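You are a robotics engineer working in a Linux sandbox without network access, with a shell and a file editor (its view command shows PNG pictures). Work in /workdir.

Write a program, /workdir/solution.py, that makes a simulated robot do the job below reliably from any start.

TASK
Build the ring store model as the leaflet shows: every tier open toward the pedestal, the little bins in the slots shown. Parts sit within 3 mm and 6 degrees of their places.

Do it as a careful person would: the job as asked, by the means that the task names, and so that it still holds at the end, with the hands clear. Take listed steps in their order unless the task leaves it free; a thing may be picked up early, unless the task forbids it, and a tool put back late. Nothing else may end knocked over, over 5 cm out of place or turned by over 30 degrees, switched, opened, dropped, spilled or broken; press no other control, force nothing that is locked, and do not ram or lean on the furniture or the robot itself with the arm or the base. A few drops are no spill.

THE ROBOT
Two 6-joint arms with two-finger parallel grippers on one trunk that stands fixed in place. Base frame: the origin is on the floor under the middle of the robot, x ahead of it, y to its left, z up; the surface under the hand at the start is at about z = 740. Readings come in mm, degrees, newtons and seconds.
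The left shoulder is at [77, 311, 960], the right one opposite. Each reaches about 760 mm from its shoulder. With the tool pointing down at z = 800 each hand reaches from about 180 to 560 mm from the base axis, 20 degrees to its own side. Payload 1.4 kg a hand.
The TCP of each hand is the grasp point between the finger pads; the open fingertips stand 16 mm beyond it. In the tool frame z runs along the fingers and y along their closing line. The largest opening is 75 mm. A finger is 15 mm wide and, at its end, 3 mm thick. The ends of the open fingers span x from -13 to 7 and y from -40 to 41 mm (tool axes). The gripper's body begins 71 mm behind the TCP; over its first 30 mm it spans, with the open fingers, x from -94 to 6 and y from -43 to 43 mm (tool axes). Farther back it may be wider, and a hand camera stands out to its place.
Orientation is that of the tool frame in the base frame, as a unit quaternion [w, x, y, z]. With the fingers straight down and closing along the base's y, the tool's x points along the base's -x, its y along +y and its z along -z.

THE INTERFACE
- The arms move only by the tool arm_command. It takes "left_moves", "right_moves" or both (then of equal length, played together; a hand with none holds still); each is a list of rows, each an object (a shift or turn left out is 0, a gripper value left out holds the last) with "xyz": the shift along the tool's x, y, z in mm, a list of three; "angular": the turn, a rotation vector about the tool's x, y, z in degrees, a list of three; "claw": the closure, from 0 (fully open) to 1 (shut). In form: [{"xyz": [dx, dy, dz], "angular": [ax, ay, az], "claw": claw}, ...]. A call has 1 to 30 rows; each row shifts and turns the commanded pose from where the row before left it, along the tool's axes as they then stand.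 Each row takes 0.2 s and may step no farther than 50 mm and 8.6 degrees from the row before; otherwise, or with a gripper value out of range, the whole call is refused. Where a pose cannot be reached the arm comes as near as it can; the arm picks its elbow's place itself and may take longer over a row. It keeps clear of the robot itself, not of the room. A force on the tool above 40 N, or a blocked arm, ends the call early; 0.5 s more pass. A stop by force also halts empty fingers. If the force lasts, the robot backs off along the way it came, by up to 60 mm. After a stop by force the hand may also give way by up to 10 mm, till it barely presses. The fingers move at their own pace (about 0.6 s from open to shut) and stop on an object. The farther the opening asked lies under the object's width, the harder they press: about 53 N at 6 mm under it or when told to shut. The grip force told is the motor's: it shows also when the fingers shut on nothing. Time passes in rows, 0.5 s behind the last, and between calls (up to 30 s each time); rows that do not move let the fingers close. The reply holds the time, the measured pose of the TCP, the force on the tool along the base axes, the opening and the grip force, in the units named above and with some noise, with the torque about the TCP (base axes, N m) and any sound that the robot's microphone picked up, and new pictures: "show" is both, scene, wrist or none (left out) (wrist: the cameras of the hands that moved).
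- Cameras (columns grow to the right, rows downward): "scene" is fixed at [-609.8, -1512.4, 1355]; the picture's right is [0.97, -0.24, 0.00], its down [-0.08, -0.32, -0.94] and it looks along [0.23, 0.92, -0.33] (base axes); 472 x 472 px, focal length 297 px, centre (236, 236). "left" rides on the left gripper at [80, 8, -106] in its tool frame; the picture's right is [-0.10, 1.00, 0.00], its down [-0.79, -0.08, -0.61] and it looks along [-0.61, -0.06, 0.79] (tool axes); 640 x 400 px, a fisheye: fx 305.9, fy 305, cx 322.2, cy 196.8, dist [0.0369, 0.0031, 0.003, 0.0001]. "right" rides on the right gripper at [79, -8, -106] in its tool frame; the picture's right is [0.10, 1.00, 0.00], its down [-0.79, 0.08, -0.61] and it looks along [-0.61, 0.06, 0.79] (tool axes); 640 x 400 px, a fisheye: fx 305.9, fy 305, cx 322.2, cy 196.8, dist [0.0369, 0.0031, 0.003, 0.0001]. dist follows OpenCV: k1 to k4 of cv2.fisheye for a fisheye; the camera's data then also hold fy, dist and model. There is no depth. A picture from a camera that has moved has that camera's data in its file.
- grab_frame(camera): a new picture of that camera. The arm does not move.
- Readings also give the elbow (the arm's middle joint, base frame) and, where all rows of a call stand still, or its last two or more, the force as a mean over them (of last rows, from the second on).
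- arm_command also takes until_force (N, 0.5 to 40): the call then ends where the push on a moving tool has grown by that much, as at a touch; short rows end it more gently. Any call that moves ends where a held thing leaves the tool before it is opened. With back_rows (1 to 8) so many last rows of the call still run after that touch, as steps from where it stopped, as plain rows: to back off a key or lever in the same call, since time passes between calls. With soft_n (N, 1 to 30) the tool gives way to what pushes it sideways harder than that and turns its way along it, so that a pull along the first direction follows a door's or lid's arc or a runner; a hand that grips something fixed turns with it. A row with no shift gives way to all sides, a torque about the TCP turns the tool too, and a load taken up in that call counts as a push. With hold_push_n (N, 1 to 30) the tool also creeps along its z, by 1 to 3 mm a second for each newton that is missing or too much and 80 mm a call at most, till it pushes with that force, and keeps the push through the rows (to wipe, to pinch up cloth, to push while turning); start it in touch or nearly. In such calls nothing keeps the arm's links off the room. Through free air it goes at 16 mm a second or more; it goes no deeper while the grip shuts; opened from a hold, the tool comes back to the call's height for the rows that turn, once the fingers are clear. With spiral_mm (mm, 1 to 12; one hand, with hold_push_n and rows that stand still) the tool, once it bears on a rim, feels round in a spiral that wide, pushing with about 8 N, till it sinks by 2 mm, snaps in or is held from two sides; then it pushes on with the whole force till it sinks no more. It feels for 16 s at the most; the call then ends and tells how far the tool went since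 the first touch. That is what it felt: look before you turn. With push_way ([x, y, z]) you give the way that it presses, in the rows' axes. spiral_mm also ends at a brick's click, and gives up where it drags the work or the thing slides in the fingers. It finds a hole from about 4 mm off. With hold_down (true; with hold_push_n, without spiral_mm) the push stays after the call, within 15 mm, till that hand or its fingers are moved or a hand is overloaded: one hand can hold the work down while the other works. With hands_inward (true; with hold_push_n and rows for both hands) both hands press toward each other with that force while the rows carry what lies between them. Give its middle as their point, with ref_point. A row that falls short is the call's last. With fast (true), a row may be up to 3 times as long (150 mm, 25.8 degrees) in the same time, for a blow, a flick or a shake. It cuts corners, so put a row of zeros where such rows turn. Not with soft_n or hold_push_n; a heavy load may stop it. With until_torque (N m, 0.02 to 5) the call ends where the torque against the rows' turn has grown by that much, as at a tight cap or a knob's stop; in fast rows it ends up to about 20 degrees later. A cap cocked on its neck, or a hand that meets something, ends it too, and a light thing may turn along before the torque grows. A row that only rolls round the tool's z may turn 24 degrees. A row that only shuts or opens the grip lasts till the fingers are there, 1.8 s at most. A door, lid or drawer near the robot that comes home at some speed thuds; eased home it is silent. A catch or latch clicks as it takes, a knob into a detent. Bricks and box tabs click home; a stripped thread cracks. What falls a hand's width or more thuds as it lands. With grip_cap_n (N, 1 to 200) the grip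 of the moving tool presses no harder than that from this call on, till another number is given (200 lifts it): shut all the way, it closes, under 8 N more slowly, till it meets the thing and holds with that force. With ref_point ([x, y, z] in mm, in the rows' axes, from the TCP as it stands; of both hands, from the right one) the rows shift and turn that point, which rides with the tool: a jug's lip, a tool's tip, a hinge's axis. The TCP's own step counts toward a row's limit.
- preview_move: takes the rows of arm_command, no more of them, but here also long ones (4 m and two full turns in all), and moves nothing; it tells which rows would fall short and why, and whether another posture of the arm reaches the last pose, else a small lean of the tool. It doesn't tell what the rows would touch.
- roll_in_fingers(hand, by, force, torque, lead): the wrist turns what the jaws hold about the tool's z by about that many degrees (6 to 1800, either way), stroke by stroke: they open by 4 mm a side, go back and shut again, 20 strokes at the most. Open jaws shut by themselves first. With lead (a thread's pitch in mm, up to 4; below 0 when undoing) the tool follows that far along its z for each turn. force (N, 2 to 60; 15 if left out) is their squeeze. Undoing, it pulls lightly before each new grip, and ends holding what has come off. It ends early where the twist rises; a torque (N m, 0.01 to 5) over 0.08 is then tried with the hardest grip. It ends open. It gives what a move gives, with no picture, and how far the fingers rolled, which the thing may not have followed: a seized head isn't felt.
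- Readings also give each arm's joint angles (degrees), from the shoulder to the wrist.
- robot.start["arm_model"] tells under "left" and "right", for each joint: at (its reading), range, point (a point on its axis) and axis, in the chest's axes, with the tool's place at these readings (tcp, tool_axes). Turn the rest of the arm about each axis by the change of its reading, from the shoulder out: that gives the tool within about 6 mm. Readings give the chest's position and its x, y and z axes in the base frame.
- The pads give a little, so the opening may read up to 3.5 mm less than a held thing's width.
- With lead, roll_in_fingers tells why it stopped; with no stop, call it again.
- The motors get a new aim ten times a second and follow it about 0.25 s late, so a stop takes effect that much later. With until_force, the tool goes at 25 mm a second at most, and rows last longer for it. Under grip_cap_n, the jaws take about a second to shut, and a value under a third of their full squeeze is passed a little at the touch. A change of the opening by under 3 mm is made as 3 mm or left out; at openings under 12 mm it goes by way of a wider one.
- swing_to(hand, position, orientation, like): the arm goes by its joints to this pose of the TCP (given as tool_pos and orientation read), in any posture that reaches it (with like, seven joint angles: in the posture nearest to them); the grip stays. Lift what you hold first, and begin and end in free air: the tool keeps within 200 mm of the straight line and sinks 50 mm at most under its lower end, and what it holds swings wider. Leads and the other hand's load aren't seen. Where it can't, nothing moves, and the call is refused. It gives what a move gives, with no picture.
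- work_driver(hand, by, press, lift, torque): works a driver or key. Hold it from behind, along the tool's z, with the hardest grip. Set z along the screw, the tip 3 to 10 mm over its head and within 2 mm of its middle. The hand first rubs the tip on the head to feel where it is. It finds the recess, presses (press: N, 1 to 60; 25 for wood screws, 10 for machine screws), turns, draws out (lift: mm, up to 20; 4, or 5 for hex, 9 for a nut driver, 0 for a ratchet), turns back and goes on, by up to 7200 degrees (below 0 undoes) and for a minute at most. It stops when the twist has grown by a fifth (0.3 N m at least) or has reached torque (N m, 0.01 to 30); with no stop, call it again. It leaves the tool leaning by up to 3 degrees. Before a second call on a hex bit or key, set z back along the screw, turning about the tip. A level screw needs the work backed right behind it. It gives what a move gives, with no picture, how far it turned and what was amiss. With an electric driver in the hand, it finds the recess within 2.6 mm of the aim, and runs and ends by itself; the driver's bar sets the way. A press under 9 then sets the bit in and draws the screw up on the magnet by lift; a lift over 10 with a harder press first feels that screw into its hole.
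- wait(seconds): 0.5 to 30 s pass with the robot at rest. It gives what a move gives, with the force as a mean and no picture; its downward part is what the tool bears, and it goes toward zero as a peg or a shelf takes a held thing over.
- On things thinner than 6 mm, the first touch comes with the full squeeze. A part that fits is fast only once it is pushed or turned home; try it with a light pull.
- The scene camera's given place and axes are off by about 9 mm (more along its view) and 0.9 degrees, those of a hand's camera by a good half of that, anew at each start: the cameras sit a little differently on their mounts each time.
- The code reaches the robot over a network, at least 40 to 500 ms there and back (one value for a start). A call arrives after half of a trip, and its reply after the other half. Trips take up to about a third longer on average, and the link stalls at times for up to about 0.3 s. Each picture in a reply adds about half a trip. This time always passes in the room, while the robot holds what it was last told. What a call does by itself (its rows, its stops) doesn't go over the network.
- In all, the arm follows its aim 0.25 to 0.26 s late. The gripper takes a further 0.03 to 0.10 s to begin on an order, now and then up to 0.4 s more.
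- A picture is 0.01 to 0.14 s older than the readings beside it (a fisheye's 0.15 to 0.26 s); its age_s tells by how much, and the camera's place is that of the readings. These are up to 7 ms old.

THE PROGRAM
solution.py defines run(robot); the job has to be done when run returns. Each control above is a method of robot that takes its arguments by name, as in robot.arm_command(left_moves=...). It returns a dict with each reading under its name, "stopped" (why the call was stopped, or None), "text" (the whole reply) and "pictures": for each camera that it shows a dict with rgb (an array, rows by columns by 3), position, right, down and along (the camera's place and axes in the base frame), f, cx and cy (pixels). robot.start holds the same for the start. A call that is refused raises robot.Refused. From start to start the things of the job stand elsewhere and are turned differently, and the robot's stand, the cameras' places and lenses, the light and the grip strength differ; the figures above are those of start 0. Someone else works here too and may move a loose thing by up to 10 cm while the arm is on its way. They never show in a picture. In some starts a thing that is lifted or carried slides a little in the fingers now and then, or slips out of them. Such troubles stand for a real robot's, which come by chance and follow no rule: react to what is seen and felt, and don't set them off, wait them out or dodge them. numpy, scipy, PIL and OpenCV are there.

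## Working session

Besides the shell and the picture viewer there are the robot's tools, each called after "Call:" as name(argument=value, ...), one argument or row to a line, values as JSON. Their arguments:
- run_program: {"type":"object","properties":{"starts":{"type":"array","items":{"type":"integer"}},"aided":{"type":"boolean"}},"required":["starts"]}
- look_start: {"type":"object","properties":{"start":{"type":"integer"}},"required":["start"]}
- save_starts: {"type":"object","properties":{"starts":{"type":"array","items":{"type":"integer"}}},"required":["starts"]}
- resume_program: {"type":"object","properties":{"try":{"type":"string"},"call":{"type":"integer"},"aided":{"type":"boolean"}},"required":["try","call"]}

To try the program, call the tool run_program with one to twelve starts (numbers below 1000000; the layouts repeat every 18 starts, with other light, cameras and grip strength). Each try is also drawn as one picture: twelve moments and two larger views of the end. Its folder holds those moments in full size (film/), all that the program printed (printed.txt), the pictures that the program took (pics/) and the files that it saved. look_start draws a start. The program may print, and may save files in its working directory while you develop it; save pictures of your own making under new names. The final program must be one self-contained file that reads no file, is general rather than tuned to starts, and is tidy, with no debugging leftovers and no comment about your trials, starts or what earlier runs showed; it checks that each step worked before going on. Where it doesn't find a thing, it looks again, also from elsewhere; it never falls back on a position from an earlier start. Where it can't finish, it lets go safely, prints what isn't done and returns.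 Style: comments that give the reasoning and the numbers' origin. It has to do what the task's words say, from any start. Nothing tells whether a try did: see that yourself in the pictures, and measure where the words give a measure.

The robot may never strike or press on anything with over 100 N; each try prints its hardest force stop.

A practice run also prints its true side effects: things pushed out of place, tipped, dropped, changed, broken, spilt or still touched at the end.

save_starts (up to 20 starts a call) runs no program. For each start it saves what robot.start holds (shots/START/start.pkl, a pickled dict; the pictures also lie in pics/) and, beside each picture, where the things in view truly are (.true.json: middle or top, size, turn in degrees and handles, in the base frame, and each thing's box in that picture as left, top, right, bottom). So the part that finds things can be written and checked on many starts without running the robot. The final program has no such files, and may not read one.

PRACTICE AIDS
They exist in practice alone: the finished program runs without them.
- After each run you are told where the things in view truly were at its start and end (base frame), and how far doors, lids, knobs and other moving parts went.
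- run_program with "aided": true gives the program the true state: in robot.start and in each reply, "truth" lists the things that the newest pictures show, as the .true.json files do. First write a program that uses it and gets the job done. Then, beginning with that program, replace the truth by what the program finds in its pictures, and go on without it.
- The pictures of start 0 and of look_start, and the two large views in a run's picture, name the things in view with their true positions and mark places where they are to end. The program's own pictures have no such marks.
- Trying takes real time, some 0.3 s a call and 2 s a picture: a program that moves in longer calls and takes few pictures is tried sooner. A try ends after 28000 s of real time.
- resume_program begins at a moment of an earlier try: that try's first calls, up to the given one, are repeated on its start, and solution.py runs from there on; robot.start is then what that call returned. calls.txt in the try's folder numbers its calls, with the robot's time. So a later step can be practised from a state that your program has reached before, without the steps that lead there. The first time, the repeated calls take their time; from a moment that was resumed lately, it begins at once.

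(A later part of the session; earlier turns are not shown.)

```bash
cd /workdir && cat src/55_plan.py
```

```text
# ---------------------------------------------------------------------------
# Planning: which arm takes a part, how, and by which way
# ---------------------------------------------------------------------------

HOVER = 60.0        # height from which the hand looks at a part before it comes down
LOW_HOVER = 32.0    # the least such height, at which the fingertips just clear the part
BIN_RISE = 58.0     # a bin has to come in over its tier's studs

# `hand` is the hand's pose in the part's frame. The fingers come down in the pose `pick` at the opening `entry`
# and meet the part at `width` on their way to `aim`: they either shut on it or spread against a bin's walls.
Grasp = namedtuple("Grasp", "hand pick entry width aim cost balls")


# Where a fallen part can be pinched: the closing line, the width, and x, y and z of points in its upright frame.
X, Y, Z = np.eye(3)
PINCHES = {"tier": [(X, 58, [0], (-16, 0, 16), (6, 20, 33)), (Y, 44, (-24.5, 24.5), [0], (10, 30)),
                    (Z, 39, (-24.5, 24.5), [0], [19.5])],
           "bin": [(X, 36, [0], (-19, 0, 19), [24]), (X, 33, [0], (-17, 0, 17), [8]),
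                   (Y, 55, (-10, 0, 10), [0], [24]), (Y, 52, (-9, 0, 9), [0], [8])],
           "sign": [(X, 60, [0], [0], (5, 22, 38)), (Y, 5, (-21, 21), [0], [38]), (Z, 48, (-21, 21), [0], [24])],
           "pedestal": [(X, 31, [0], [0], [44]), (X, 22, [0], [0], (16, 30)), (X, 40, [0], [0], [1.2]),
                        (Z, 55, [0], [0], [27.5])],
           "figure": [(X, 18, [0], [-11.9], [66.8]), (X, 18, [0], [23.7], [72]), (Y, 48, [0], [4.2], [67]),
                      (X, 26, [0], [0], [16]), (Y, 26, [0], [0], [16]),
                      (unit(3 * Y + Z), 11, [0], [-5.4], [46.8]), (unit(9 * Z - 2 * Y), 6, [0], [8], [71.6])]}
LEAN = {"tier": 24, "bin": 12, "sign": 14, "pedestal": 20, "figure": 8}      # about half of what would tip each over


def clear_of(shape, hand, opening):
    """Whether the open hand gets to a pose from straight above without touching the shape."""
    balls = hand_balls(opening)
    points = apply(hand, balls[:, :3]) + np.arange(0, 66, 5)[:, None, None] * UP
    return (shape.depth(points.reshape(-1, 3)).reshape(-1, len(balls)) > balls[:, 3] + balls[:, 4]).all()


@lru_cache(maxsize=None)
def grasps_of(kind):
    grasps = []

    def add(point, yaws, pad, width, play, cost, pitches=(-30, -20, -10, 0, 10, 20, 25, 30, 35, 40, 45, 50), skew=0):
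        """`pad(pitch)` is the point of the finger pads, in tool x and z, that goes to `point`.

        With a skew the hand comes down askew, and the closing fingers turn the part into line.
        """
        entry, aim = min(width + 2 * play, OPEN), 0 if play > 0 else width + 12
        for yaw, pitch, turn in product(yaws, pitches, {skew, -skew}):
            x, z = pad(pitch)
            hand, pick = (shift(*point) @ hand_down(yaw + a, pitch) @ shift(-x, 0, -z) for a in (0, turn))
            balls = hand_balls(entry, width).copy()
            if play < 0:    # what is inside the bin can touch nothing else
                balls[apply(hand, balls[:, :3])[:, 2] < 31, 3] = -50
            # Steep hands keep the camera clear of things and give it the better view.
            grasps.append(Grasp(hand, pick, entry, width, aim, cost + ((pitch - 10) / 45) ** 2, balls))

    def tip(ahead):
        return lambda pitch: (-1 + ahead(pitch) * np.cos(pitch * RAD), 16 - ahead(pitch) * np.sin(pitch * RAD))

    far = (40, 45, 50)
    if kind == "tier":
        add((0, 0, 36), (90, -90), lambda pitch: (-7, 0), 58, 8, 0)
        for side in (-1, 1):
            add((0, 16 * side, 33), (-90 * side,), lambda pitch: (-3, 6), 58, 8, 0.8, far)
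            add((24.5 * side, 0, 30), (0, 180), lambda pitch: (-3, 6), 44, 8, 0.8)
    elif kind == "bin":
        # A finger flares to one side, so its tip stands off the middle to leave equal room at the rim.
        add((0, 0, 14), (90, -90), tip(lambda pitch: 0.31 * pitch - 6), 16, -7.5, 0, range(-15, 46, 5))
        add((0, 0, 25), (90, -90), lambda pitch: (-3, 6), 37, 10, 1)
        add((0, 0, 25), (0, 180), lambda pitch: (-3, 6), 56, 9, 1)
        add((0, 0, 25), (90, -90), lambda pitch: (-3, 6), 37, 17, 2, far, skew=22)
    elif kind == "beam":
        for angle, x in ((-35, 18), (-35, 0), (-17.5, 0), (0, 0), (17.5, 0), (35, 0), (35, -18)):
            point = apply(shift(0, -164.7, 0) @ rot(2, angle), [x, 165.8 if angle % 35 else 164.7, 9])
            add(point, (angle, angle + 180), lambda pitch: (-1.5, 13), 9, 9, (abs(angle) + abs(x)) / 50)
            add(point + 4 * UP, (angle, angle + 180), lambda pitch: (-1.5, 13), 9, 22, 4, far, skew=30)
    elif kind == "sign":
        add((0, 0, 38), (90, -90), lambda pitch: (-3, 6), 60, 7.5, 0)
        add((0, 0, 36), (0, 180), lambda pitch: (-3, 6), 5, 10, 0.7)
        add((0, 0, 36), (0, 180), lambda pitch: (-3, 6), 5, 22, 2, far, skew=25)
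    elif kind == "pedestal":
        add((0, 0, 46), range(0, 360, 15), lambda pitch: (-3, 6), 31, 10, 0)
    elif kind == "figure":
        add((0, -11.9, 66.8), (90, -90), lambda pitch: (-4, 4), 18, 10, 0)
        add((0, 4.2, 67), (0, 180), lambda pitch: (-3, 6), 48, 8, 0.8)
        add((0, 24, 73), (-90,), lambda pitch: (-2, 8), 18, 10, 1.5, np.arange(25, 45, 1.5))      # for the longest reach
        add((0, -11.9, 66.8), (90, -90), lambda pitch: (-4, 4), 18, 22, 2, far, skew=20)
    else:
        part, rest = RESTS[kind]
        pitches = (-50, -45, -40, -35, -30, 0, 20, 30, 35, 37.5, 40, 42.5, 45, 47.5, 50, 55, 60)
        for line, width, *spots in PINCHES[part]:
            line = rest[:3, :3] @ line
            yaw = np.arctan2(line[1], line[0]) / RAD
            for x, y, z in apply(rest, list(product(*spots))) if abs(line[2]) < 0.2 else ():
                # 12 mm keep the fingertips off the table; the higher the point, the freer the hand.
                pinch = (x, y, max(z, 12)), (yaw + 90, yaw - 90), lambda pitch: (-1.5, 9), width
                cost = (SHAPES[kind].high[2] - z) / 50
                add(*pinch, 8 if part == "tier" else 10, cost, pitches)
                if width < 40 and part != "tier":
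                    add(*pinch, 19, cost + 2, (30, 37.5, 42.5, 45), skew=25)
        grasps = [grasp for grasp in grasps if clear_of(SHAPES[kind], grasp.pick, grasp.entry)]
    return grasps


@lru_cache(maxsize=None)
def hand_balls(*openings):
    """Balls that fill the wrist and the hand at these openings: tool x, y, z, radius, and the room each needs."""
    balls = [(x, y, -70, 16, 7) for x in (-86, -58, -30, -3) for y in (-46, -16, 16, 46)]
    balls += [(-44, 0, -110, 33, 7), (-44, 0, -140, 33, 7), (-44, 0, -170, 42, 7)]
    balls += [(85, y, -113, 22, 7) for y in (-8, 8)] + [(55, 0, -115, 14, 7), (25, 0, -115, 14, 7)]
    for z, count in ((14.3, 2), (5, 3), (-5, 4), (-17, 4), (-30, 4), (-44, 5)):
        near, far, thick = (np.interp(-z, -FINGER_CUTS[:, 0], FINGER_CUTS[:, k]) for k in (1, 2, 3))
        for x, radius in zip(np.linspace(near - thick / 2, far + thick / 3, count), np.linspace(1 / 2, 1 / 3, count) * thick):
            balls += [(x, side * (opening / 2 + radius), z, radius, 2) for side in (-1, 1) for opening in openings]
    return np.array(balls)


class Room:
    """Distances to the table and to the things on it, each taken as solid from its top down.

    A pose that is clear of them is also clear all the way up from there.
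    """

    LEVELS = TABLE_Z + np.r_[0:60:3, 60:160:4, 160:290:16].astype(np.float32)

    def __init__(self, things, low=(100, -850), high=(950, 750), cell=4.0):
        self.low, self.cell = np.array(low, float), cell
        self.size = np.ceil((np.array(high) - low) / cell).astype(int)
        tops = np.full(self.size, TABLE_Z, np.float32)
        for thing in things:
            planes = thing.shape.planes @ inverse(thing.pose)
            for corners, faces in zip(thing.shape.solids, thing.shape.faces):
                cells = self.cells(apply(thing.pose, corners))
                (i0, j0), (i1, j1) = cells.min(0), cells.max(0) + 1
                xy = self.low + cell * np.moveaxis(np.mgrid[i0:i1, j0:j1], 0, -1)
                up, free = planes[faces, 2], -xy @ planes[faces, :2].T - planes[faces, 3]
                z = (free + 0.5 * cell * np.sqrt(np.abs(1 - up * up))) / np.where(np.abs(up) < 1e-4, 1e-4, up)
                top, bottom = z[..., up > -1e-4].min(-1), z[..., up <= -1e-4].max(-1)
                tops[i0:i1, j0:j1] = np.maximum(tops[i0:i1, j0:j1], np.where(top > bottom, top, 0))
        self.across = np.zeros((*self.size, len(self.LEVELS)), np.float32)
        for k, level in enumerate(self.LEVELS[:-1]):
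            self.across[..., k + 1] = cv2.distanceTransform(np.uint8(tops <= level + 0.5), cv2.DIST_L2, 5).clip(0, 999) * cell

    @classmethod
    def about(cls, things, pose):
        """A finer one for the reach of a hand round one place."""
        near = [thing for thing in things if gap(thing.pose, pose) < 300 + thing.shape.radius]
        return cls(near, pose[:2, 3] - 300, pose[:2, 3] + 300, 2.0)

    def cells(self, points):
        return np.rint((points[..., :2] - self.low) / self.cell).astype(int).clip(0, self.size - 1)

    def distance(self, points):
        i, j = np.moveaxis(self.cells(points), -1, 0)
        above = (points[..., 2:].astype(np.float32) - self.LEVELS).clip(0)
        return np.sqrt((self.across[i, j] ** 2 + above ** 2).min(-1))


def body_distance(points):
    """Distance to the robot's own cross beam, shoulders and mast, at the size at which its controller avoids them."""
    x, y, z = np.moveaxis(points, -1, 0)
    beam = np.linalg.norm(np.stack([x - 165, np.abs(y) - 505, z - 868]).clip(0), axis=0)
    shoulders = np.hypot((np.hypot(x - 60, np.abs(y) - 300) - 65).clip(0), (z - 980).clip(0))
    return np.minimum(np.minimum(beam, shoulders), np.hypot(x, y) - 70)


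def leeway(arm, q, balls, room):
    """For joint angles: the least room that any ball has, as a multiple of what it must have."""
    def placed(T):
        return (balls[..., :3] @ T[..., :3, :3].swapaxes(-1, -2)) + T[..., None, :3, 3]

    true = placed(arm.hand_at(q))
    body = np.minimum(body_distance(true), body_distance(placed(tool_pose(arm.side, q))))
    return np.minimum((room.distance(true) - balls[..., 3]) / balls[..., 4], (body - balls[..., 3]) / 5).min(-1)


def rate(arm, hands, balls, rise, room):
    """Cost of each hand pose (by part pose and grasp): 0 is easy, infinite is impossible."""
    q = np.stack([arm.joints_for(hands), arm.joints_for(shift(0, 0, rise) @ hands)])
    slack, reached = joint_room(q).min(0), joint_room(q, LEAST_BEND).min(0) > 1
    costs = np.where(reached, (1 - slack / 25).clip(0) ** 2 + 4 * (slack < 1), np.inf)
    i, j = np.nonzero(reached)
    if room is not None and len(i):
        free = leeway(arm, q[0, i, j], balls[j], room)
        costs[i, j] += np.where(free > 1, 1.5 * (1 - (free - 1) / 3).clip(0) ** 2, np.inf)
    return costs


def polar(side, turn, radius, z, pitch, twist):
    """A hand pose about the shoulder's axis; a turn above 0 swings it toward the robot's middle."""
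    return shift(60, 300 * side, z) @ rot(2, -side * turn) @ shift(radius, 0, 0) @ hand_down(-side * twist, pitch)


def route(arm, goal, balls, room):
    """Corners of a way to the goal's joint readings: straight up, across by the joints and straight down."""
    ups = [arm.column(arm.hand_at(q), 200, 25) for q in (arm.links, goal)]
    # Drawn in to this posture, the hand and what it holds pass over the finished model.
    drawn_in = arm.joints_for(polar(arm.side, 0, 330, 1010, 5, 0))[1:4]
    # On the way the hand trails and cuts corners, so it needs more room than at rest.
    balls = np.c_[balls[:, :4], np.full(len(balls), 22)]

    @lru_cache(maxsize=None)
    def free(a, b):
        count = int(np.abs(np.subtract(a, b)).max() / 1.5) + 2
        return leeway(arm, np.linspace(a, b, count), balls, room).min()

    ways = []
    for i, j in product((0, 1, 2, 4, 6, 8), repeat=2):
        a, b = ups[0][i], ups[1][j]
        over_a, over_b = (np.r_[q[0], drawn_in, q[4:]] for q in (a, b))
        for corners in ([a, b], [a, over_a, b], [a, over_b, b], [a, over_a, over_b, b]):
            length = 25 * (i + j) + 5 * np.linalg.norm(np.diff(corners, axis=0), axis=1).sum() + 30 * len(corners)
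            ways.append((length, i, j, list(map(tuple, corners))))
    best = 0.25, None
    for _, i, j, corners in sorted(ways):
        room_left = min(free(a, b) for a, b in zip(corners, corners[1:]))
        if room_left > best[0] + 0.05:
            best = room_left, [*ups[0][1:i + 1], *np.repeat(corners, 2, 0)[:-1], *ups[1][j::-1]]
        if room_left > 1:
            break
    if best[1] is None:
        raise Setback(f"no free way for the {arm.name} arm")
    return best[1]


# A move leaves a thing at `goal` as this `kind`; `place` names a place on the model, or is None on the table.
Move = namedtuple("Move", "cost thing arm grasp goal kind place")


class Planner:
    """Chooses the next move. `things` is everything on the table, built or loose; `model` is what will stand."""

    def __init__(self, arms, things, model):
        self.arms, self.things, self.model = arms, things, model
        # The table's edges are not measured; it is there wherever the kit lay.
        corners = np.vstack([apply(t.pose, t.shape.corners)[:, :2] for t in things if t.kind != "leaflet"])
        self.table = ConvexHull(corners).equations

    def without(self, *some):
        return [thing for thing in self.things if thing not in some]

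    def options(self, grasps, poses, room, picking=False, rise=LOW_HOVER):
        """Costs by pose, arm and grasp."""
        hands = np.array([grasp.pick if picking else grasp.hand for grasp in grasps])
        balls = np.array([grasp.balls for grasp in grasps])
        blocks = np.array_split(poses, 1 + len(poses) * len(grasps) // (1000 if room else 20000))      # to spare memory
        return np.vstack([np.stack([rate(arm, block[:, None] @ hands, balls, rise, room) for arm in self.arms], 1)
                          for block in blocks])

    def picks(self, thing, among=None):
        """Costs of picking a thing up, by arm and grasp; grasps like one that has failed cost more."""
        room, grasps = Room.about(among or self.without(thing), thing.pose), grasps_of(thing.kind)
        costs = self.options(grasps, thing.pose[None], room, True)[0] + [grasp.cost for grasp in grasps]
        for arm, failed in thing.failed:
            turns = [np.linalg.norm(grasp.hand[:3, :3] - failed.hand[:3, :3]) for grasp in grasps]
            costs[self.arms.index(arm)] += 1.5 * (1 - np.array(turns) / 0.5).clip(0)
        return costs

    def building(self, loose, goals):
        """The best move toward having one of the loose things at one of the goals (poses by the place's name)."""
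        kind, ends = loose[0].kind, []
        for place, goal in goals.items():
            poses = goal @ rot(2, np.arange(0, 360, max(SYMMETRY.get(kind, 360), 15)))
            rise = BIN_RISE if kind == "bin" else LOW_HOVER
            costs = self.options(grasps_of(kind), poses, Room.about(self.things, goal), rise=rise)
            # A camera that looks straight down on a bin or the beam cannot tell its height.
            least_pitch = {"bin": -7, "beam": 5}.get(kind, -90)
            costs += [2.5 * (-grasp.hand[2, 0] < np.sin(least_pitch * RAD)) for grasp in grasps_of(kind)]
            ends.append((costs.min(0), poses[costs.argmin(0)], kind, place))
        return self.best_move(loose, ends)

    def righting(self, thing):
        """The best move toward standing a fallen thing up.

        The hand can tip it by about a quarter turn at a time; set down with a lean, it falls the rest of the way.
        """
        room, grasps, ends = Room(self.without(thing) + self.model, cell=3.0), grasps_of(thing.kind), []
        lying = RESTS[thing.kind].pose
        for kind in KINDS[thing.part]:
            tilt, tip = tilt_of(RESTS[kind].pose), RESTS[kind].pose @ inverse(lying)
            if tilt > tilt_of(lying) - 45:
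                continue
            spots = self.spots(kind, room, 50)
            for angle in np.linspace(0, LEAN[thing.part], 3):
                lean = from_vector(np.r_[0, 0, 0, angle * unit(np.cross(tip[:3, 2], UP))])
                lean = raised(lean, -apply(lean, SHAPES[kind].corners)[:, 2].min())
                hands, shape = [lean @ tip @ grasp.hand for grasp in grasps], SHAPES[kind].placed(lean)
                some = [g for g, hand in enumerate(hands)
                        if abs(hand[2, 1]) < 0.2 and tilt_of(hand) > 115 and clear_of(shape, hand, grasps[g].entry)]
                costs = np.full((len(spots), 2, len(grasps)), np.inf)
                if some:
                    costs[..., some] = self.options([grasps[g] for g in some], spots @ lean @ tip, room)
                    costs += np.linalg.norm(spots[:, :2, 3] - thing.pose[:2, 3], axis=1)[:, None, None] / 600
                    ends.append((costs.min(0) + angle / 15 + tilt / 30, spots[costs.argmin(0)] @ lean, kind, None))
        return self.best_move([thing], ends)

    def best_move(self, loose, ends):
        """Each of the `ends` has, by arm and grasp, the costs and poses of setting a thing there; then kind and place."""
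        picks, moves = {thing: self.picks(thing) for thing in loose}, []
        for thing, (costs, poses, kind, place) in product(loose, ends):
            a, g = np.unravel_index((picks[thing] + costs).argmin(), costs.shape)
            moves.append(Move(picks[thing][a, g] + costs[a, g], thing, self.arms[a], grasps_of(thing.kind)[g],
                              poses[a, g], kind, place))
        best = min(moves, key=lambda move: move.cost)
        if best.cost > 2.5:
            onward = np.min([end[0] for end in ends], 0)
            easiest = sorted(loose, key=lambda thing: picks[thing].min())[:3]
            best = min([best] + [self.relay(thing, picks[thing], onward) for thing in easiest], key=lambda move: move.cost)
        if best.cost == np.inf:
            best = min([best] + [move for thing in loose for move in self.clearing(thing)], key=lambda move: move.cost)
        return best

    def clearing(self, thing):
        """Moves that take a loose neighbour out of the hand's way to the thing."""
        for other in self.without(thing):
            if other.loose and gap(other.pose, thing.pose) < 170 + other.shape.radius:
                if self.picks(thing, self.without(thing, other)).min() < np.inf:
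                    yield self.relay(other, self.picks(other), 0, thing)

    def rescue(self):
        """A move for a loose thing that the growing model would put out of the hands' reach, if there is one."""
        fixed = [thing for thing in self.things if not thing.loose]
        for thing in self.without(*fixed):
            if gap(thing.pose, fixed[0].pose) < 350 and self.picks(thing, fixed + self.model).min() > 4:
                move = self.relay(thing, self.picks(thing), 0)
                if move.cost < np.inf:
                    return move
        return None

    def spots(self, kind, room, step=30):
        """Poses on the table with 25 mm of room all round."""
        shape, points = SHAPES[kind], grid((230, -640), (620, 600), step, TABLE_Z)
        turns = rot(2, np.arange(0, SYMMETRY.get(kind, 360), 15))
        poses = (np.array([shift(*point) for point in points])[:, None] @ turns).reshape(-1, 4, 4)
        outline = apply(poses, shape.corners[ConvexHull(shape.corners[:, :2]).vertices])
        inner = apply(poses, shape.points[::len(shape.points) // 25])
        i, j = np.moveaxis(room.cells(np.concatenate([outline, inner], 1)), -1, 0)
        on_table = (outline[..., :2] @ self.table[:, :2].T + self.table[:, 2]).max((1, 2)) < 0
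        return poses[on_table & (room.across[i, j, 1].min(1) > 25)]

    def relay(self, thing, picks, onward, shunned=None):
        """A move to a spot on the table from which the thing can be taken in a better way."""
        room, grasps = Room(self.without(thing) + self.model, cell=3.0), grasps_of(thing.kind)
        poses = self.spots(thing.kind, room, 30 if thing.kind == thing.part else 60)
        if shunned:
            poses = poses[np.linalg.norm(poses[:, :2, 3] - shunned.pose[:2, 3], axis=1) > 200 + thing.shape.radius]
        onward = onward + np.array([grasp.cost for grasp in grasps])
        extra = 1 + thing.moves / 2 + np.linalg.norm(poses[:, :2, 3] - thing.pose[:2, 3], axis=1) / 600
        # Reach alone is quick to rate; only the best spots are then checked for room.
        for check in (None, room):
            costs = self.options(grasps, poses, check)
            # Where no spot serves at once, one that can be taken in many ways leads on to another.
            variety = 12 - 4 * np.isfinite(costs).mean((1, 2))
            total = (costs + picks).min((1, 2)) + np.minimum((costs + onward).min((1, 2)), variety) + extra
            best = np.argsort(total)[:120]
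            poses, costs, total, extra = poses[best], costs[best], total[best], extra[best]
        a, g = np.unravel_index((costs[0] + picks).argmin(), picks.shape)
        return Move(total[0], thing, self.arms[a], grasps[g], poses[0], thing.kind, None)

    def refuge(self, arm):
        """A spot to set down what an arm holds; as the last choice, the one that it came from."""
        room = Room(self.without(arm.load) + self.model, cell=3.0)
        poses = self.spots(arm.load.kind, room)
        costs = rate(arm, poses[:, None] @ inverse(arm.held), arm.grasp.balls[None], LOW_HOVER, room)[:, 0]
        costs += np.linalg.norm(poses[:, :2, 3] - arm.hand[:2, 3], axis=1) / 600
        return poses[costs.argmin()] if np.isfinite(costs).any() else arm.origin

    def views(self, point, count, distance=170):
        """Up to `count` empty arms and joint readings that show a point from different sides, beside the fingertips."""
        arms = [arm for arm in self.arms if not arm.load]
        yaws, pitches = np.array(list(product(range(0, 360, 20), (-15, 0, 15, 30, 45)))).T
        hands = np.array([shift(*point) @ hand_down(*angles) @ shift(-10, 0, -distance) for angles in zip(yaws, pitches)])
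        balls = hand_balls(OPEN) + [0, 0, 0, 15, 0]
        room = Room(self.things)
        costs = np.array([rate(arm, hands[:, None], balls[None], 0, room)[:, 0] for arm in arms]) + np.abs(pitches) / 60
        for _ in range(count):
            a, i = np.unravel_index(costs.argmin(), costs.shape)
            if costs[a, i] < np.inf:
                yield arms[a], arms[a].joints_for(hands[i])
            costs += 3 * (1 - np.abs(wrap(yaws - yaws[i])) / 100).clip(0)
```

```bash
cd /workdir && sed -n 1,270p src/60_task.py
```

```text
# ---------------------------------------------------------------------------
# The job
# ---------------------------------------------------------------------------

# Hand poses as arguments of polar(). Between them, the two arms' survey poses show all of the table
# that is in reach, and they vary each joint enough to tell its errors from the others'.
PARK = (-50, 300, 1000, 5, 0)
SURVEY = np.array([(-50, 300, 930, 0, 35), (0, 240, 930, 0, 0), (50, 280, 930, 0, -10), (62, 400, 930, 5, -40),
          (48, 450, 900, 5, -70), (38, 480, 940, 15, 0), (30, 440, 900, 0, 65), (15, 390, 940, 5, 20),
          (0, 500, 950, 20, 10), (-22, 420, 940, 8, 40)])
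SURVEY_CHANGES = np.array([(0, 0, 0, 0, 0), (6, -30, 35, 0, -20), (-6, -15, 20, 5, 20)])      # for further rounds
TABLE_LOW, TABLE_HIGH = (170, -760), (820, 650)

# For each kind: the squeeze (N) that holds it unharmed, the height over its seat at which it is lined up
# without touching anything, and the height at which it has to be in line: there its pegs take hold.
Handling = namedtuple("Handling", "squeeze clear catch")
HANDLING = {"tier": Handling(20, 11, 4), "bin": Handling(8, 44, 16), "beam": Handling(25, 14, 4),
            "sign": Handling(15, 11, 4), "pedestal": Handling(15, 14, 7), "figure": Handling(15, 13, 6)}
PLAY = 1.2          # mm that a part may be out of line and still slide home
PLACED = 2.4        # mm that a bin may stand aside: the task allows 3, the rest is for the measurement's error
ASTRAY = 4.0        # a part that is down and reads less far aside than this is held in its place by its pegs
PRESS = 3.5         # mm commanded past a seat; the arm gives 1.3 N a mm, so this presses with about 5 N
SLIDE = 20.0        # mm that a part may slide down in the fingers before it leaves them
SEATED = 2.6        # a part that is home reads under 2 mm high all round, one that rests on a peg 3.5 mm or more
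CLOSE = 1.3         # a close picture must match this many times better than a distant one


def feet_of(kind):
    return SHAPES[kind].corners[SHAPES[kind].corners[:, 2] < 0.1]


class Offset:
    """How far a part is off a goal: the mean `shift` and `height` of its underside, and the most of either."""

    def __init__(self, kind, goal, pose):
        E = inverse(goal) @ pose
        E = E @ rot(2, wrap(yaw_of(E), SYMMETRY.get(kind, 360)) - yaw_of(E))
        moved = apply(E, feet_of(kind)) - feet_of(kind)
        self.shift, self.height = goal[:2, :2] @ moved[:, :2].mean(0), moved[:, 2].mean()
        self.aside, self.highest = np.linalg.norm(moved[:, :2], axis=1).max(), moved[:, 2].max()
        self.distance, self.turn = np.linalg.norm(self.shift), np.linalg.norm(to_vector(E)[3:])


class Fitting:
    """Sets a held part into its place. Each picture shows both it and the model, so the arm's errors cancel."""

    def __init__(self, builder, arm, place):
        self.builder, self.arm, self.place, self.site = builder, arm, place, np.eye(4)
        self.kind, self.handling = arm.load.kind, HANDLING[arm.load.kind]
        self.measure(builder.hover(arm, place @ inverse(arm.held), min(self.handling.clear + 20, 50) + SLIDE))

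    def goal(self, aside, height):
        return shift(*aside, height) @ self.site @ self.place

    def measure(self, picture):
        builder, arm = self.builder, self.arm
        builder.check_grip(arm)
        if not builder.sight_load(picture, builder.items(arm.load, move=self.site)):
            raise Setback(f"the {self.kind} does not show in the fingers")
        self.site = builder.sight_site(picture, self.place, [(arm.load.shape, picture.hand @ arm.held)], self.site)
        return Offset(self.kind, self.site @ self.place, picture.hand @ arm.held)

    def line_up(self, hand, rise, within):
        self.arm.line_up(hand, rise, within, apply(self.arm.held, feet_of(self.kind)))
        return self.measure(self.arm.command([self.arm.aim], look=True))

    def onto_pegs(self):
        """Pegs do not guide a part that is out of line, so it only goes down when the picture says that it will fit."""
        arm, (_, clear, catch) = self.arm, self.handling
        misses = waits = 0
        for attempt in range(40):
            # In case the pictures mislead, each miss moves the aim on along a sunflower's spiral.
            aside = 0.5 * np.sqrt(misses) * rot(2, 137.5 * misses)[:2, 0]
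            q = arm.sunk(arm.joints_for(self.goal(aside, catch) @ inverse(arm.held)), catch - clear)
            off = self.line_up(arm.hand_at(q), 14 if attempt else 20, 0.8 * PLAY)
            landing = arm.hand_at(arm.sunk(arm.links, off.height - catch)) @ arm.held
            if Offset(self.kind, self.goal(aside, catch), landing).aside > PLAY * (1.1 + waits / 6):
                waits += 1
                continue
            off = self.measure(arm.sink(off.height + PRESS, look=True))
            if off.highest > SEATED and off.aside < 2 * PLAY:       # in line, but friction has taken up the press
                off = self.measure(arm.sink(min(off.height, 4) + PRESS / 2, look=True))
            # A view can overstate the height; after several misses, the look from above has to decide.
            if off.highest < SEATED + min(misses, 5) / 4 and off.aside < ASTRAY:
                return True
            misses, waits = misses + 1, 0
            arm.follow([arm.sunk(arm.links, off.height - clear - 10)], 4)
        return False

    def into_tier(self):
        """A bin comes straight down between the posts; it is checked while its rim is still above them."""
        arm, (_, clear, catch) = self.arm, self.handling
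        aside = np.zeros(2)
        for attempt in range(12):
            above = self.line_up(self.goal(aside, clear) @ inverse(arm.held), 14, PLAY)
            if np.linalg.norm(above.shift - aside) > 2 * PLAY * (1 + attempt / 6):
                continue
            off = self.measure(arm.lower(above.height - catch, look=True))
            aside += 0.6 * (above.shift - off.shift - aside)        # the next try allows for its drift on the way down
            if off.distance < PLAY * (1.3 + attempt / 8):
                # A pressed bin jumps aside when let go. With its rim past the posts' tops, 8 mm up, it can drop.
                off = self.measure(arm.lower(off.height + 0.5, look=True))
                if off.highest < 6 and off.distance < PLACED:
                    return True
            arm.lift(clear + 10 - off.height)
        return False


@contextmanager
def mending(*worse):
    """Reports a setback, and goes on after the block."""
    try:
        yield
    except (Setback, *worse) as setback:
        print(f"Setback: {setback}.")


class Builder:
    """Builds the model; `things` is all that is known to be on the table, the base first."""

    def __init__(self, robot):
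        self.arms = [Arm(robot, name) for name in SIDES]
        self.things, self.steps = [], []
        self.base = self.planner = None

    def items(self, *but, move=np.eye(4)):
        return [(thing.shape, move @ thing.pose) for thing in self.things if thing not in but]

    def count(self, part):
        return sum(thing.part == part for thing in self.things)

    # --- Moving about ---

    def travel(self, arm, q, **options):
        """Takes an arm, with what it holds, to these joint readings; the other one first gets out of the way."""
        for other in self.arms:
            if other is not arm:
                self.park(other)
        return self.go(arm, q, **options)

    def go(self, arm, q, opening=None, look=False):
        balls = hand_balls(round(arm.width if opening is None else opening))
        if arm.load:
            points = arm.load.shape.points[::len(arm.load.shape.points) // 60]
            points = apply(arm.held, np.vstack([points, points - SLIDE / 2 * UP]))
            balls = np.vstack([balls, np.c_[points, np.full((len(points), 2), 3)]])
        room = Room([thing for thing in self.things if thing is not arm.load])
        return arm.follow(route(arm, q, balls, room), opening=opening, look=look)

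    def park(self, arm):
        q = arm.joints_for(polar(arm.side, *PARK))
        if np.abs(arm.q - q).max() > 10:
            self.go(arm, q)

    def hover(self, arm, hand, height, **options):
        """Goes to a height over a hand pose and takes a picture."""
        return self.travel(arm, arm.column(hand, height, 4)[-1], look=True, **options)

    # --- Looking ---

    def look_round(self, change):
        pictures = []
        for arm in self.arms:
            for pose in SURVEY + change:
                with mending():
                    pictures.append(arm.follow([arm.joints_for(polar(arm.side, *pose))], look=True))
            arm.follow([arm.joints_for(polar(arm.side, *PARK))])
        return pictures

    def survey(self):
        """Calibrates the arms on the base, reads the bin plan and finds the parts."""
        for arm in self.arms:
            arm.swing(arm.joints_for(polar(arm.side, *PARK)))
        pictures, sightings = [], []
        for change in SURVEY_CHANGES:
            new = self.look_round(change)
            pictures += new
            fingers = min(calibrate_eye(arm, [p for p in pictures if p.arm is arm]) for arm in self.arms)
            sightings += filter(None, map(sight_base, new))
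            plan = read_bin_plan(sightings)
            seen = min(sum(sighting.picture.arm is arm for sighting in sightings) for arm in self.arms)
            if fingers > 0.55 and seen > 1 and plan is not None:
                break
        else:
            raise Failed("the cameras do not show the base with its bin plan")
        self.base = Thing("base", levelled(max(sightings, key=lambda s: s.count).pose, PLATE_Z), sightings)
        self.things.append(self.base)
        calibrate(self.arms, self.things, pictures)
        self.steps = leaflet_steps(plan)
        y = self.base.pose[1, 3]
        self.things += find(["leaflet"], 1, pictures, self.things, (540, y - 120), (900, y + 120))
        self.take_stock(sum(self.steps, []), pictures)

    def take_stock(self, places, pictures):
        """Finds a part for each place. The coloured ones come first: once known, they cannot be taken for grey ones."""
        needed = {kind: sum(place.kind == kind for place in places)
                  for kind in ("bin", "beam", "figure", "tier", "sign", "pedestal")}
        mirages = []
        for wider in (0, 20, 20):       # a faint part only turns up among many guesses
            old = len(self.things)
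            for kind, count in needed.items():
                if lacking := count - self.count(kind):
                    found = find([kind], count + wider, pictures, self.things + mirages, TABLE_LOW, TABLE_HIGH)
                    self.things += found[:lacking]
            if len(self.things) > old:
                calibrate(self.arms, self.things, pictures)
            self.planner = Planner(self.arms, self.things, [Thing(p.kind, self.base.pose @ p.pose) for p in places])
            # From afar, clutter can pass for a part; the one that is missed in its stead would be in the way.
            for thing in self.things[old:]:
                doubtful = len(thing.sightings) < 3 or thing.match < 1.5 * LOOKS[thing.kind].least
                if doubtful and not self.confirm(thing):
                    self.things.remove(thing)
                    mirages.append(thing)
        for kind, count in needed.items():
            while self.count(kind) < count and self.seek(kind):
                pass

    def pictures_of(self, point, count, **options):
        for arm, q in self.planner.views(point, count, **options):
            with mending():
                yield self.travel(arm, q, opening=OPEN, look=True)

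    def confirm(self, thing):
        """Whether a close look, from one side or another, shows a thing where it is thought to be."""
        with mending():
            return any(self.sight(picture, thing, 8) for picture in self.pictures_of(thing.pose[:3, 3], 3))
        return True

    def seek(self, part, near=None):
        """Looks all over the table for one more part. One that was lost `near` a point may also have fallen."""
        points = [(point, 2) for point in grid((300, -600), (660, 600), 170, TABLE_Z)]
        kinds, levels = [part], [TABLE_Z]
        if near is not None:
            points = [(np.r_[near[:2], TABLE_Z], 4)] + sorted(points, key=lambda p: np.linalg.norm(p[0] - near))
            kinds, levels = KINDS[part], [TABLE_Z, PLATE_Z]

        def best(pictures, point, reach):
            found = pictures and find(kinds, 1, pictures, self.things, point[:2] - reach, point[:2] + reach, levels)
            return found[0] if found else None

        for point, count in points:
            pictures = list(self.pictures_of(point, count))
            thing = best(pictures, point, 160)
            # A fallen part is easily taken for one that lies another way, so it must show from several sides.
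            if thing and (len(thing.sightings) < 3 or thing.match < CLOSE * LOOKS[thing.kind].least):
                point = thing.pose[:3, 3]
                thing = best([*pictures, *self.pictures_of(point, 3, distance=130)], point, 50)
            if thing and len(thing.sightings) > 1 and thing.match > CLOSE * LOOKS[thing.kind].least:
                self.things.append(thing)
                return thing
        return None

    def seek_base(self):
        """Looks for the base again; whatever stands on it has moved along."""
        built = [thing for thing in self.things if thing.place]
        items = [(thing.shape, inverse(self.base.pose) @ thing.pose) for thing in built]
        sightings = [sight_base(picture, items) for picture in self.pictures_of(self.base.pose[:3, 3], 4, distance=230)]
        if best := max(filter(None, sightings), key=lambda sighting: sighting.count, default=None):
            move = levelled(best.pose, PLATE_Z) @ inverse(self.base.pose)
            for thing in [self.base] + built + self.planner.model:
                thing.pose = move @ thing.pose
        self.base.lost = False

    def sight(self, picture, thing, off):
        """Corrects a loose thing's pose from a close picture, if that shows it within `off` mm of where it was."""
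        # A wide search can be led off by a like part nearby, so a narrow one competes.
        tries = [(0, 2.5), (0, off)] + [(180, off)] * (thing.kind == "tier" and off > 5)
        fits = [(Sighting(picture, thing.kind, thing.pose @ rot(2, turn), self.items(thing), span), turn)
```

```bash
cd /workdir && sed -n 271,520p src/60_task.py
```

```text
                for turn, span in tries]
        best, turn = max(fits, key=lambda fit: fit[0].match)
        if best.match < CLOSE * LOOKS[thing.kind].least:
            return False
        thing.pose = best.pose
        if turn:
            raise Setback("a tier stands the other way round")
        return True

    def expect(self, picture, thing, off):
        thing.lost = not self.sight(picture, thing, off)
        if thing.lost:
            raise Setback(f"a {thing.part} is not where it was")

    def sight_load(self, picture, others):
        """Corrects the held part's pose in the hand, where it may have slid. Returns whether it shows."""
        arm, hand = picture.arm, picture.hand
        kind, shape, least = arm.load.kind, arm.load.shape, LOOKS[arm.load.kind].least

        def fitted(pose, trust):
            pose = track(picture, [(shape, pose)], others, hand, (2, 1, 2, 0.7, 2, 0.7), (3, 2, 2)).move @ pose
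            return trust * match(picture, kind, pose, others), pose

        # Fit upon fit can creep along the line of sight, so the earlier ones compete as the start.
        arm.holds.append(arm.held)
        start = max(arm.holds[::1 + len(arm.holds) // 6] + [arm.held],
                    key=lambda held: match(picture, kind, hand @ held, others))
        fits = [fitted(hand @ start, 1.05)]
        for z, x in product((0, SLIDE / 2, SLIDE), (0, SLIDE / 2, -SLIDE / 2)):
            pose = hand @ shift(x, 0, z) @ start
            move = search(picture, [(shape, pose)], others, hand, (6, 2, 6, 0, 9, 0), (1, 1, 1, 1, 1.5, 1))[0]
            fits.append(fitted(move @ pose, 0.9 if x or z else 1))
            best, pose = max(fits, key=lambda fit: fit[0])
            if best > CLOSE * least:
                break
        if best > least:
            arm.held = inverse(hand) @ pose
        return best > least

    def sight_site(self, picture, goal, others, site=np.eye(4)):
        """How the model as built so far lies in this picture, as a move from where it is thought to be."""
        def built(move):
            return [(thing.shape, move @ thing.pose) for thing in self.things if thing.place or thing is self.base]

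        fits = []
        for span in (6, 15):
            spans, steps = (span, span, 2 * (span // 3), 0, 0, 0), (1.2, 1.2, 2, 1, 1, 1)
            move = search(picture, built(site), others, site @ goal, spans, steps)[0] @ site
            move = track(picture, built(move), others, move @ goal, (3, 3, 3, 0.5, 0.5, 0.5), (4, 3, 2)).move @ move
            fits.append((Edges(picture, built(move), others).match("grey"), move))
            if fits[-1][0] > 0.45:
                break
        # Right fits match by 0.43 or more, those that are far off by under 0.2.
        best, move = max(fits, key=lambda fit: fit[0])
        if best < 0.33:
            self.base.lost = True
            raise Setback("the model does not show where it was")
        return move

    # --- Picking and placing ---

    def pick(self, arm, thing, grasp):
        allowance = np.zeros(3)
        for attempt in range(4):
            self.expect(self.hover(arm, thing.pose @ grasp.pick, HOVER, opening=grasp.entry), thing, 8)
            goal = shift(*allowance) @ thing.pose @ grasp.pick
            arm.line_up(raised(goal, LOW_HOVER), HOVER - LOW_HOVER, 1.5)
            picture = arm.lower((arm.hand - goal)[2, 3], look=True)
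            self.sight(picture, thing, 4)       # from down here, a neighbour may hide the part
            miss = (thing.pose @ grasp.pick - picture.hand)[:3, 3]
            if np.linalg.norm(miss) < 4 + attempt / 2:
                break
            allowance = (allowance + miss / 2).clip(-3, 3)      # part of a miss comes again the next time
        else:
            raise Setback(f"the fingers do not get round the {thing.part}")
        arm.grip(grasp.aim, grip_cap_n=HANDLING[thing.part].squeeze)
        # The pads give by up to 3.5 mm; a bin's walls meet tapered fingers wider apart the less deep they stand.
        if abs(arm.width - grasp.width) > (4.2 if thing.kind == thing.part and not grasp.aim else 7):
            arm.grip(grasp.entry)
            raise Setback(f"the fingers did not get hold of the {thing.part}")
        # Closing fingers centre the part between them, and turn it into line.
        arm.load, arm.grasp, arm.holds = thing, grasp, []
        arm.held = inverse(picture.hand) @ thing.pose @ grasp.pick @ inverse(grasp.hand)
        arm.held[1, 3] = inverse(grasp.hand)[1, 3]
        arm.lift(25)
        self.check_grip(arm)

    def check_grip(self, arm):
        """Fingers that have got to their aim are empty."""
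        if abs(arm.width - arm.grasp.aim) < 1.3:
            thing, arm.load = arm.load, None
            thing.pose, thing.lost = levelled(arm.hand @ arm.held, TABLE_Z), True
            raise Setback(f"the {thing.part} has slipped out of the fingers")

    def release(self, arm):
        """Lets go, and looks at the part from above."""
        # With the press taken off the shoulder, the hand does not drop when the fingers open.
        arm.command([arm.aim - SHOULDER * (arm.aim - arm.q - arm.sag)])
        arm.load.pose, arm.load = arm.hand @ arm.held, None
        arm.grip(arm.grasp.entry)
        return arm.lift(45, look=True)

    def set_down(self, arm, spot):
        thing = arm.load
        picture = self.hover(arm, spot @ inverse(arm.held), 30 + SLIDE)
        self.check_grip(arm)
        self.sight_load(picture, self.items(thing))
        arm.line_up(raised(spot, 10) @ inverse(arm.held), 30, 3)
        arm.lower((arm.hand @ arm.held - spot)[2, 3] + PRESS)
        picture = self.release(arm)
        thing.pose = levelled(thing.pose, TABLE_Z)
        self.expect(picture, thing, 7)

    def sits(self, picture, thing, goal, site, tries):
        """Whether a part that has been let go sits in its place; if it does not, its pose is corrected."""
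        site = self.sight_site(picture, goal, [thing.item], site)
        sighting = Sighting(picture, thing.kind, site @ goal, self.items(thing, move=site), 5)
        thing.lost = sighting.match < LOOKS[thing.kind].least
        if thing.lost:
            raise Setback(f"the {thing.kind} is not where it was put")
        off = Offset(thing.kind, site @ goal, sighting.pose)
        # From up here, heights are less sure than with the part in the fingers, the small bin's least of all.
        high, aside = (5, PLACED + 0.3 * (tries - 2)) if thing.kind == "bin" else (SEATED + 0.6, ASTRAY)
        good = off.highest < high and off.distance < aside and off.turn < 4
        thing.pose = goal if good else inverse(site) @ sighting.pose
        return good

    def carry(self, move):
        arm, thing = move.arm, move.thing
        turn = RESTS[thing.kind].pose @ inverse(RESTS[move.kind].pose)
        self.pick(arm, thing, move.grasp)
        arm.held, arm.origin, thing.kind = arm.held @ turn, thing.pose @ turn, move.kind
        if move.place is None:
            thing.failed, thing.moves = [], thing.moves + 1
            return self.set_down(arm, move.goal)
        for tries in (1, 2, 3):
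            fitting = Fitting(self, arm, move.goal)
            if not (fitting.into_tier() if thing.kind == "bin" else fitting.onto_pegs()):
                break
            if self.sits(self.release(arm), thing, move.goal, fitting.site, tries):
                thing.place = move.place
                return
            self.pick(arm, thing, move.grasp)
        raise Setback(f"the {move.place} does not go home")

    def empty(self, arm):
        """Takes a hand clear, and sets down on the table what it holds."""
        for _ in range(4):
            with mending():
                arm.lift(HOVER / 2)
                if self.base.lost:
                    self.seek_base()
                if arm.load:
                    self.check_grip(arm)
                    self.set_down(arm, self.planner.refuge(arm))
                return
        raise Failed(f"the {arm.name} hand does not get clear")

    def attempt(self, move):
        """Carries out a move. After a setback the hand is empty again and all is where it is thought to be."""
        with mending():
            return self.carry(move)
        move.thing.failed.append((move.arm, move.grasp))
        # A thing that keeps going wrong may not be what it seemed.
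        move.thing.lost |= len(move.thing.failed) % 2 == 0
        self.empty(move.arm)
        self.find_lost()

    def find_lost(self):
        for thing in [thing for thing in self.things if thing.lost]:
            near, thing.lost = thing.pose[:3, 3], False
            # Where a thing has gone wrong again and again, clutter may have passed for it. Is there another?
            if len(thing.failed) == 4 and self.seek(thing.part, near):
                self.things.remove(thing)
            elif near[2] < PLATE_Z - 4 or not self.confirm(thing):      # a search would miss it up on the model
                self.things.remove(thing)
                found = self.seek(thing.part, near)
                if not found:
                    raise Failed(f"a {thing.part} is nowhere to be found on the table")
                if gap(found.pose, thing.pose) < 20:
                    found.failed = thing.failed

    def missing(self, places):
        return [place for place in places if not any(thing.place == place.name for thing in self.things)]

    def next_move(self, part, places):
        """A fallen part is stood up at once, before the growing model can get in the way."""
        loose = [thing for thing in self.things if thing.loose]
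        for thing in loose:
            if thing.kind != thing.part and (move := self.planner.righting(thing)).cost < np.inf:
                return move
        standing = [thing for thing in loose if thing.kind == part]
        goals = {place.name: self.base.pose @ place.pose for place in places}
        if standing and (move := self.planner.building(standing, goals)).cost < np.inf:
            return move
        return None

    def build(self):
        for _ in range(6):
            if move := self.planner.rescue():
                self.attempt(move)
            else:
                break
        for step in filter(None, self.steps):
            part = step[0].kind
            for _ in range(12 + 4 * len(step)):
                if not self.missing(step):
                    break
                if move := self.next_move(part, self.missing(step)):
                    self.attempt(move)
                elif not self.seek(part):
                    raise Failed(f"there is no {part} that a hand can take and set in")
            if self.missing(step):
                raise Failed(f"a {part} could not be set in")
        for arm in self.arms:
            self.park(arm)

    def let_go(self):
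        """Leaves the hands empty and clear; a part that has no better place is lowered till it touches."""
        for arm in self.arms:
            with mending(Failed):
                self.empty(arm)
            with mending():
                if arm.load:
                    arm.follow(arm.column(arm.hand, TABLE_Z - (arm.hand @ arm.held)[2, 3], 8)[1:], 8, until_force=12)
            with mending():
                if arm.load:
                    self.release(arm)
                self.park(arm)


def run(robot):
    builder = Builder(robot)
    try:
        builder.survey()
        builder.build()
    except (Failed, Setback, robot.Refused) as trouble:
        print(f"Stopped: {trouble}.")
        with mending(robot.Refused):
            builder.let_go()
    missing = [place.name for step in builder.steps for place in builder.missing(step)]
    if builder.steps and not missing:
        print("The ring store is built.")
    else:
        print(f"Not done: {', '.join(missing) or 'the whole model'}.")
```

```bash
cd /workdir && ls start0/pics shots | head -40; ls shots/0 shots/0/pics 2>/dev/null; cat shots/0/pics/*scene.true.json | head -c 3000
```

```text
shots:
0
1
10
11
12
13
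14
15
16
17
2
3
4
5
6
7
8
9

start0/pics:
000_left.json
000_left.png
000_right.json
000_right.png
000_scene.json
000_scene.png
shots/0:
pics
start.pkl

shots/0/pics:
000_left.json
000_left.png
000_left.true.json
000_right.json
000_right.png
000_right.true.json
000_scene.json
000_scene.png
000_scene.true.json
{"time_s": 0.0, "things": [{"name": "model base", "centre": [478.0, 46.0, 751.0], "size": [280.0, 220.0, 22.0], "yaw": -88.0, "tilt": 0, "foot_top_z": [740.0, 762.0], "box": [320, 229, 376, 247]}, {"name": "rack tier", "centre": [290.0, 257.0, 762.0], "size": [58.0, 56.0, 44.0], "yaw": -37.0, "tilt": 0, "foot_top_z": [740.0, 784.0]}, {"name": "rack tier", "centre": [384.0, 250.0, 762.0], "size": [58.0, 56.0, 44.0], "yaw": 79.0, "tilt": 0, "foot_top_z": [740.0, 784.0]}, {"name": "rack tier", "centre": [295.0, 474.0, 762.0], "size": [58.0, 56.0, 44.0], "yaw": 49.0, "tilt": 0, "foot_top_z": [740.0, 784.0]}, {"name": "model bin", "centre": [372.0, -393.0, 755.0], "size": [35.0, 54.0, 30.0], "yaw": 97.0, "tilt": 0, "foot_top_z": [740.0, 770.0], "box": [372, 262, 386, 271]}, {"name": "model bin", "centre": [334.0, -502.0, 755.0], "size": [35.0, 54.0, 30.0], "yaw": 62.0, "tilt": 0, "foot_top_z": [740.0, 770.0], "box": [381, 272, 396, 282]}, {"name": "rack tier", "centre": [294.0, 128.0, 762.0], "size": [58.0, 56.0, 44.0], "yaw": -18.0, "tilt": 0, "foot_top_z": [740.0, 784.0]}, {"name": "rack tier", "centre": [465.0, 392.0, 762.0], "size": [58.0, 56.0, 44.0], "yaw": -52.0, "tilt": 0, "foot_top_z": [740.0, 784.0]}, {"name": "rack tier", "centre": [331.0, 359.0, 762.0], "size": [58.0, 56.0, 44.0], "yaw": 65.0, "tilt": 0, "foot_top_z": [740.0, 784.0]}, {"name": "model bin", "centre": [296.0, -402.0, 755.0], "size": [35.0, 54.0, 30.0], "yaw": 144.0, "tilt": 0, "foot_top_z": [740.0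, 770.0], "box": [362, 263, 371, 274]}, {"name": "model bin", "centre": [420.0, -152.0, 755.0], "size": [35.0, 54.0, 30.0], "yaw": -94.0, "tilt": 0, "foot_top_z": [740.0, 770.0], "box": [351, 244, 363, 252]}, {"name": "rack tier", "centre": [482.0, 266.0, 762.0], "size": [58.0, 56.0, 44.0], "yaw": 157.0, "tilt": 0, "foot_top_z": [740.0, 784.0]}, {"name": "rack tier", "centre": [683.0, 404.0, 762.0], "size": [58.0, 56.0, 44.0], "yaw": 115.0, "tilt": 0, "foot_top_z": [740.0, 784.0], "box": [337, 215, 348, 223]}, {"name": "rack tier", "centre": [414.0, 516.0, 762.0], "size": [58.0, 56.0, 44.0], "yaw": 163.0, "tilt": 0, "foot_top_z": [740.0, 784.0], "box": [299, 213, 308, 220]}, {"name": "model bin", "centre": [310.0, -110.0, 755.0], "size": [35.0, 54.0, 30.0], "yaw": 70.0, "tilt": 0, "foot_top_z": [740.0, 770.0]}, {"name": "model bin", "centre": [513.0, -181.0, 755.0], "size": [35.0, 54.0, 30.0], "yaw": -66.0, "tilt": 0, "foot_top_z": [740.0, 770.0], "box": [370, 244, 381, 253]}]}
```

View /workdir/start0/pics/000_scene.png

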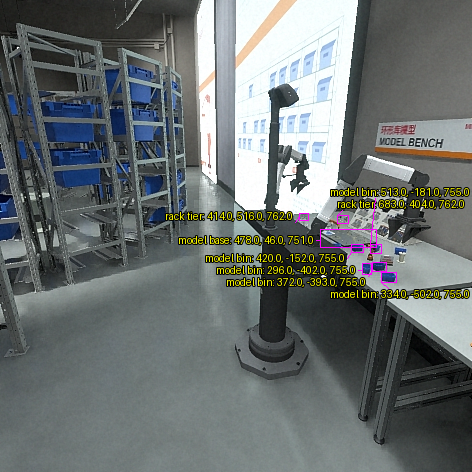

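View /workdir/start0/pics/000_left.png

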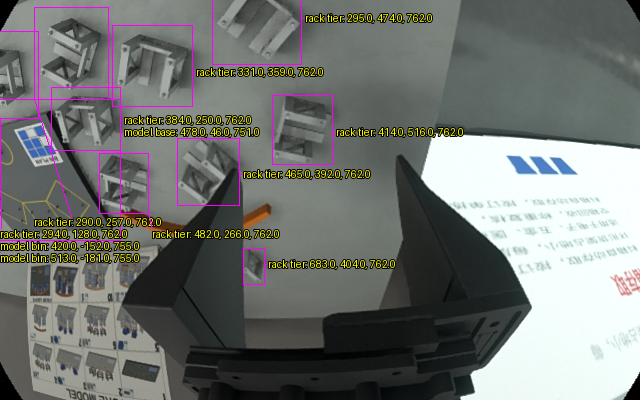

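```bash
cd /workdir && ls runs | tail -30; ls runs/005_start3/pics | head -40; ls pics | head -80
```

```text
038_start40
038_start41
038_start42
039_start41
039_start43
039_start44
039_start46
039_start47
039_start48
040_start48
040_start49
040_start50
040_start51
040_start52
040_start53
040_start54
040_start55
041_start48
041_start49
041_start50
041_start51
041_start52
041_start53
042_start51
043_start56
043_start57
043_start58
043_start59
043_start60
043_start61
000_left.json
000_left.png
000_right.json
000_right.png
000_scene.json
000_scene.png
003_right.json
003_right.png
005_right.json
005_right.png
007_right.json
007_right.png
009_right.json
009_right.png
012_right.json
012_right.png
013_right.json
013_right.png
015_right.json
015_right.png
016_right.json
016_right.png
019_right.json
019_right.png
020_right.json
020_right.png
022_right.json
022_right.png
025_right.json
025_right.png
026_right.json
026_right.png
028_right.json
028_right.png
029_right.json
029_right.png
032_left.json
032_left.png
034_left.json
034_left.png
a.png
b.png
ov0.png
ov1.png
ov2.png
s0_left.png
s0_right.png
```

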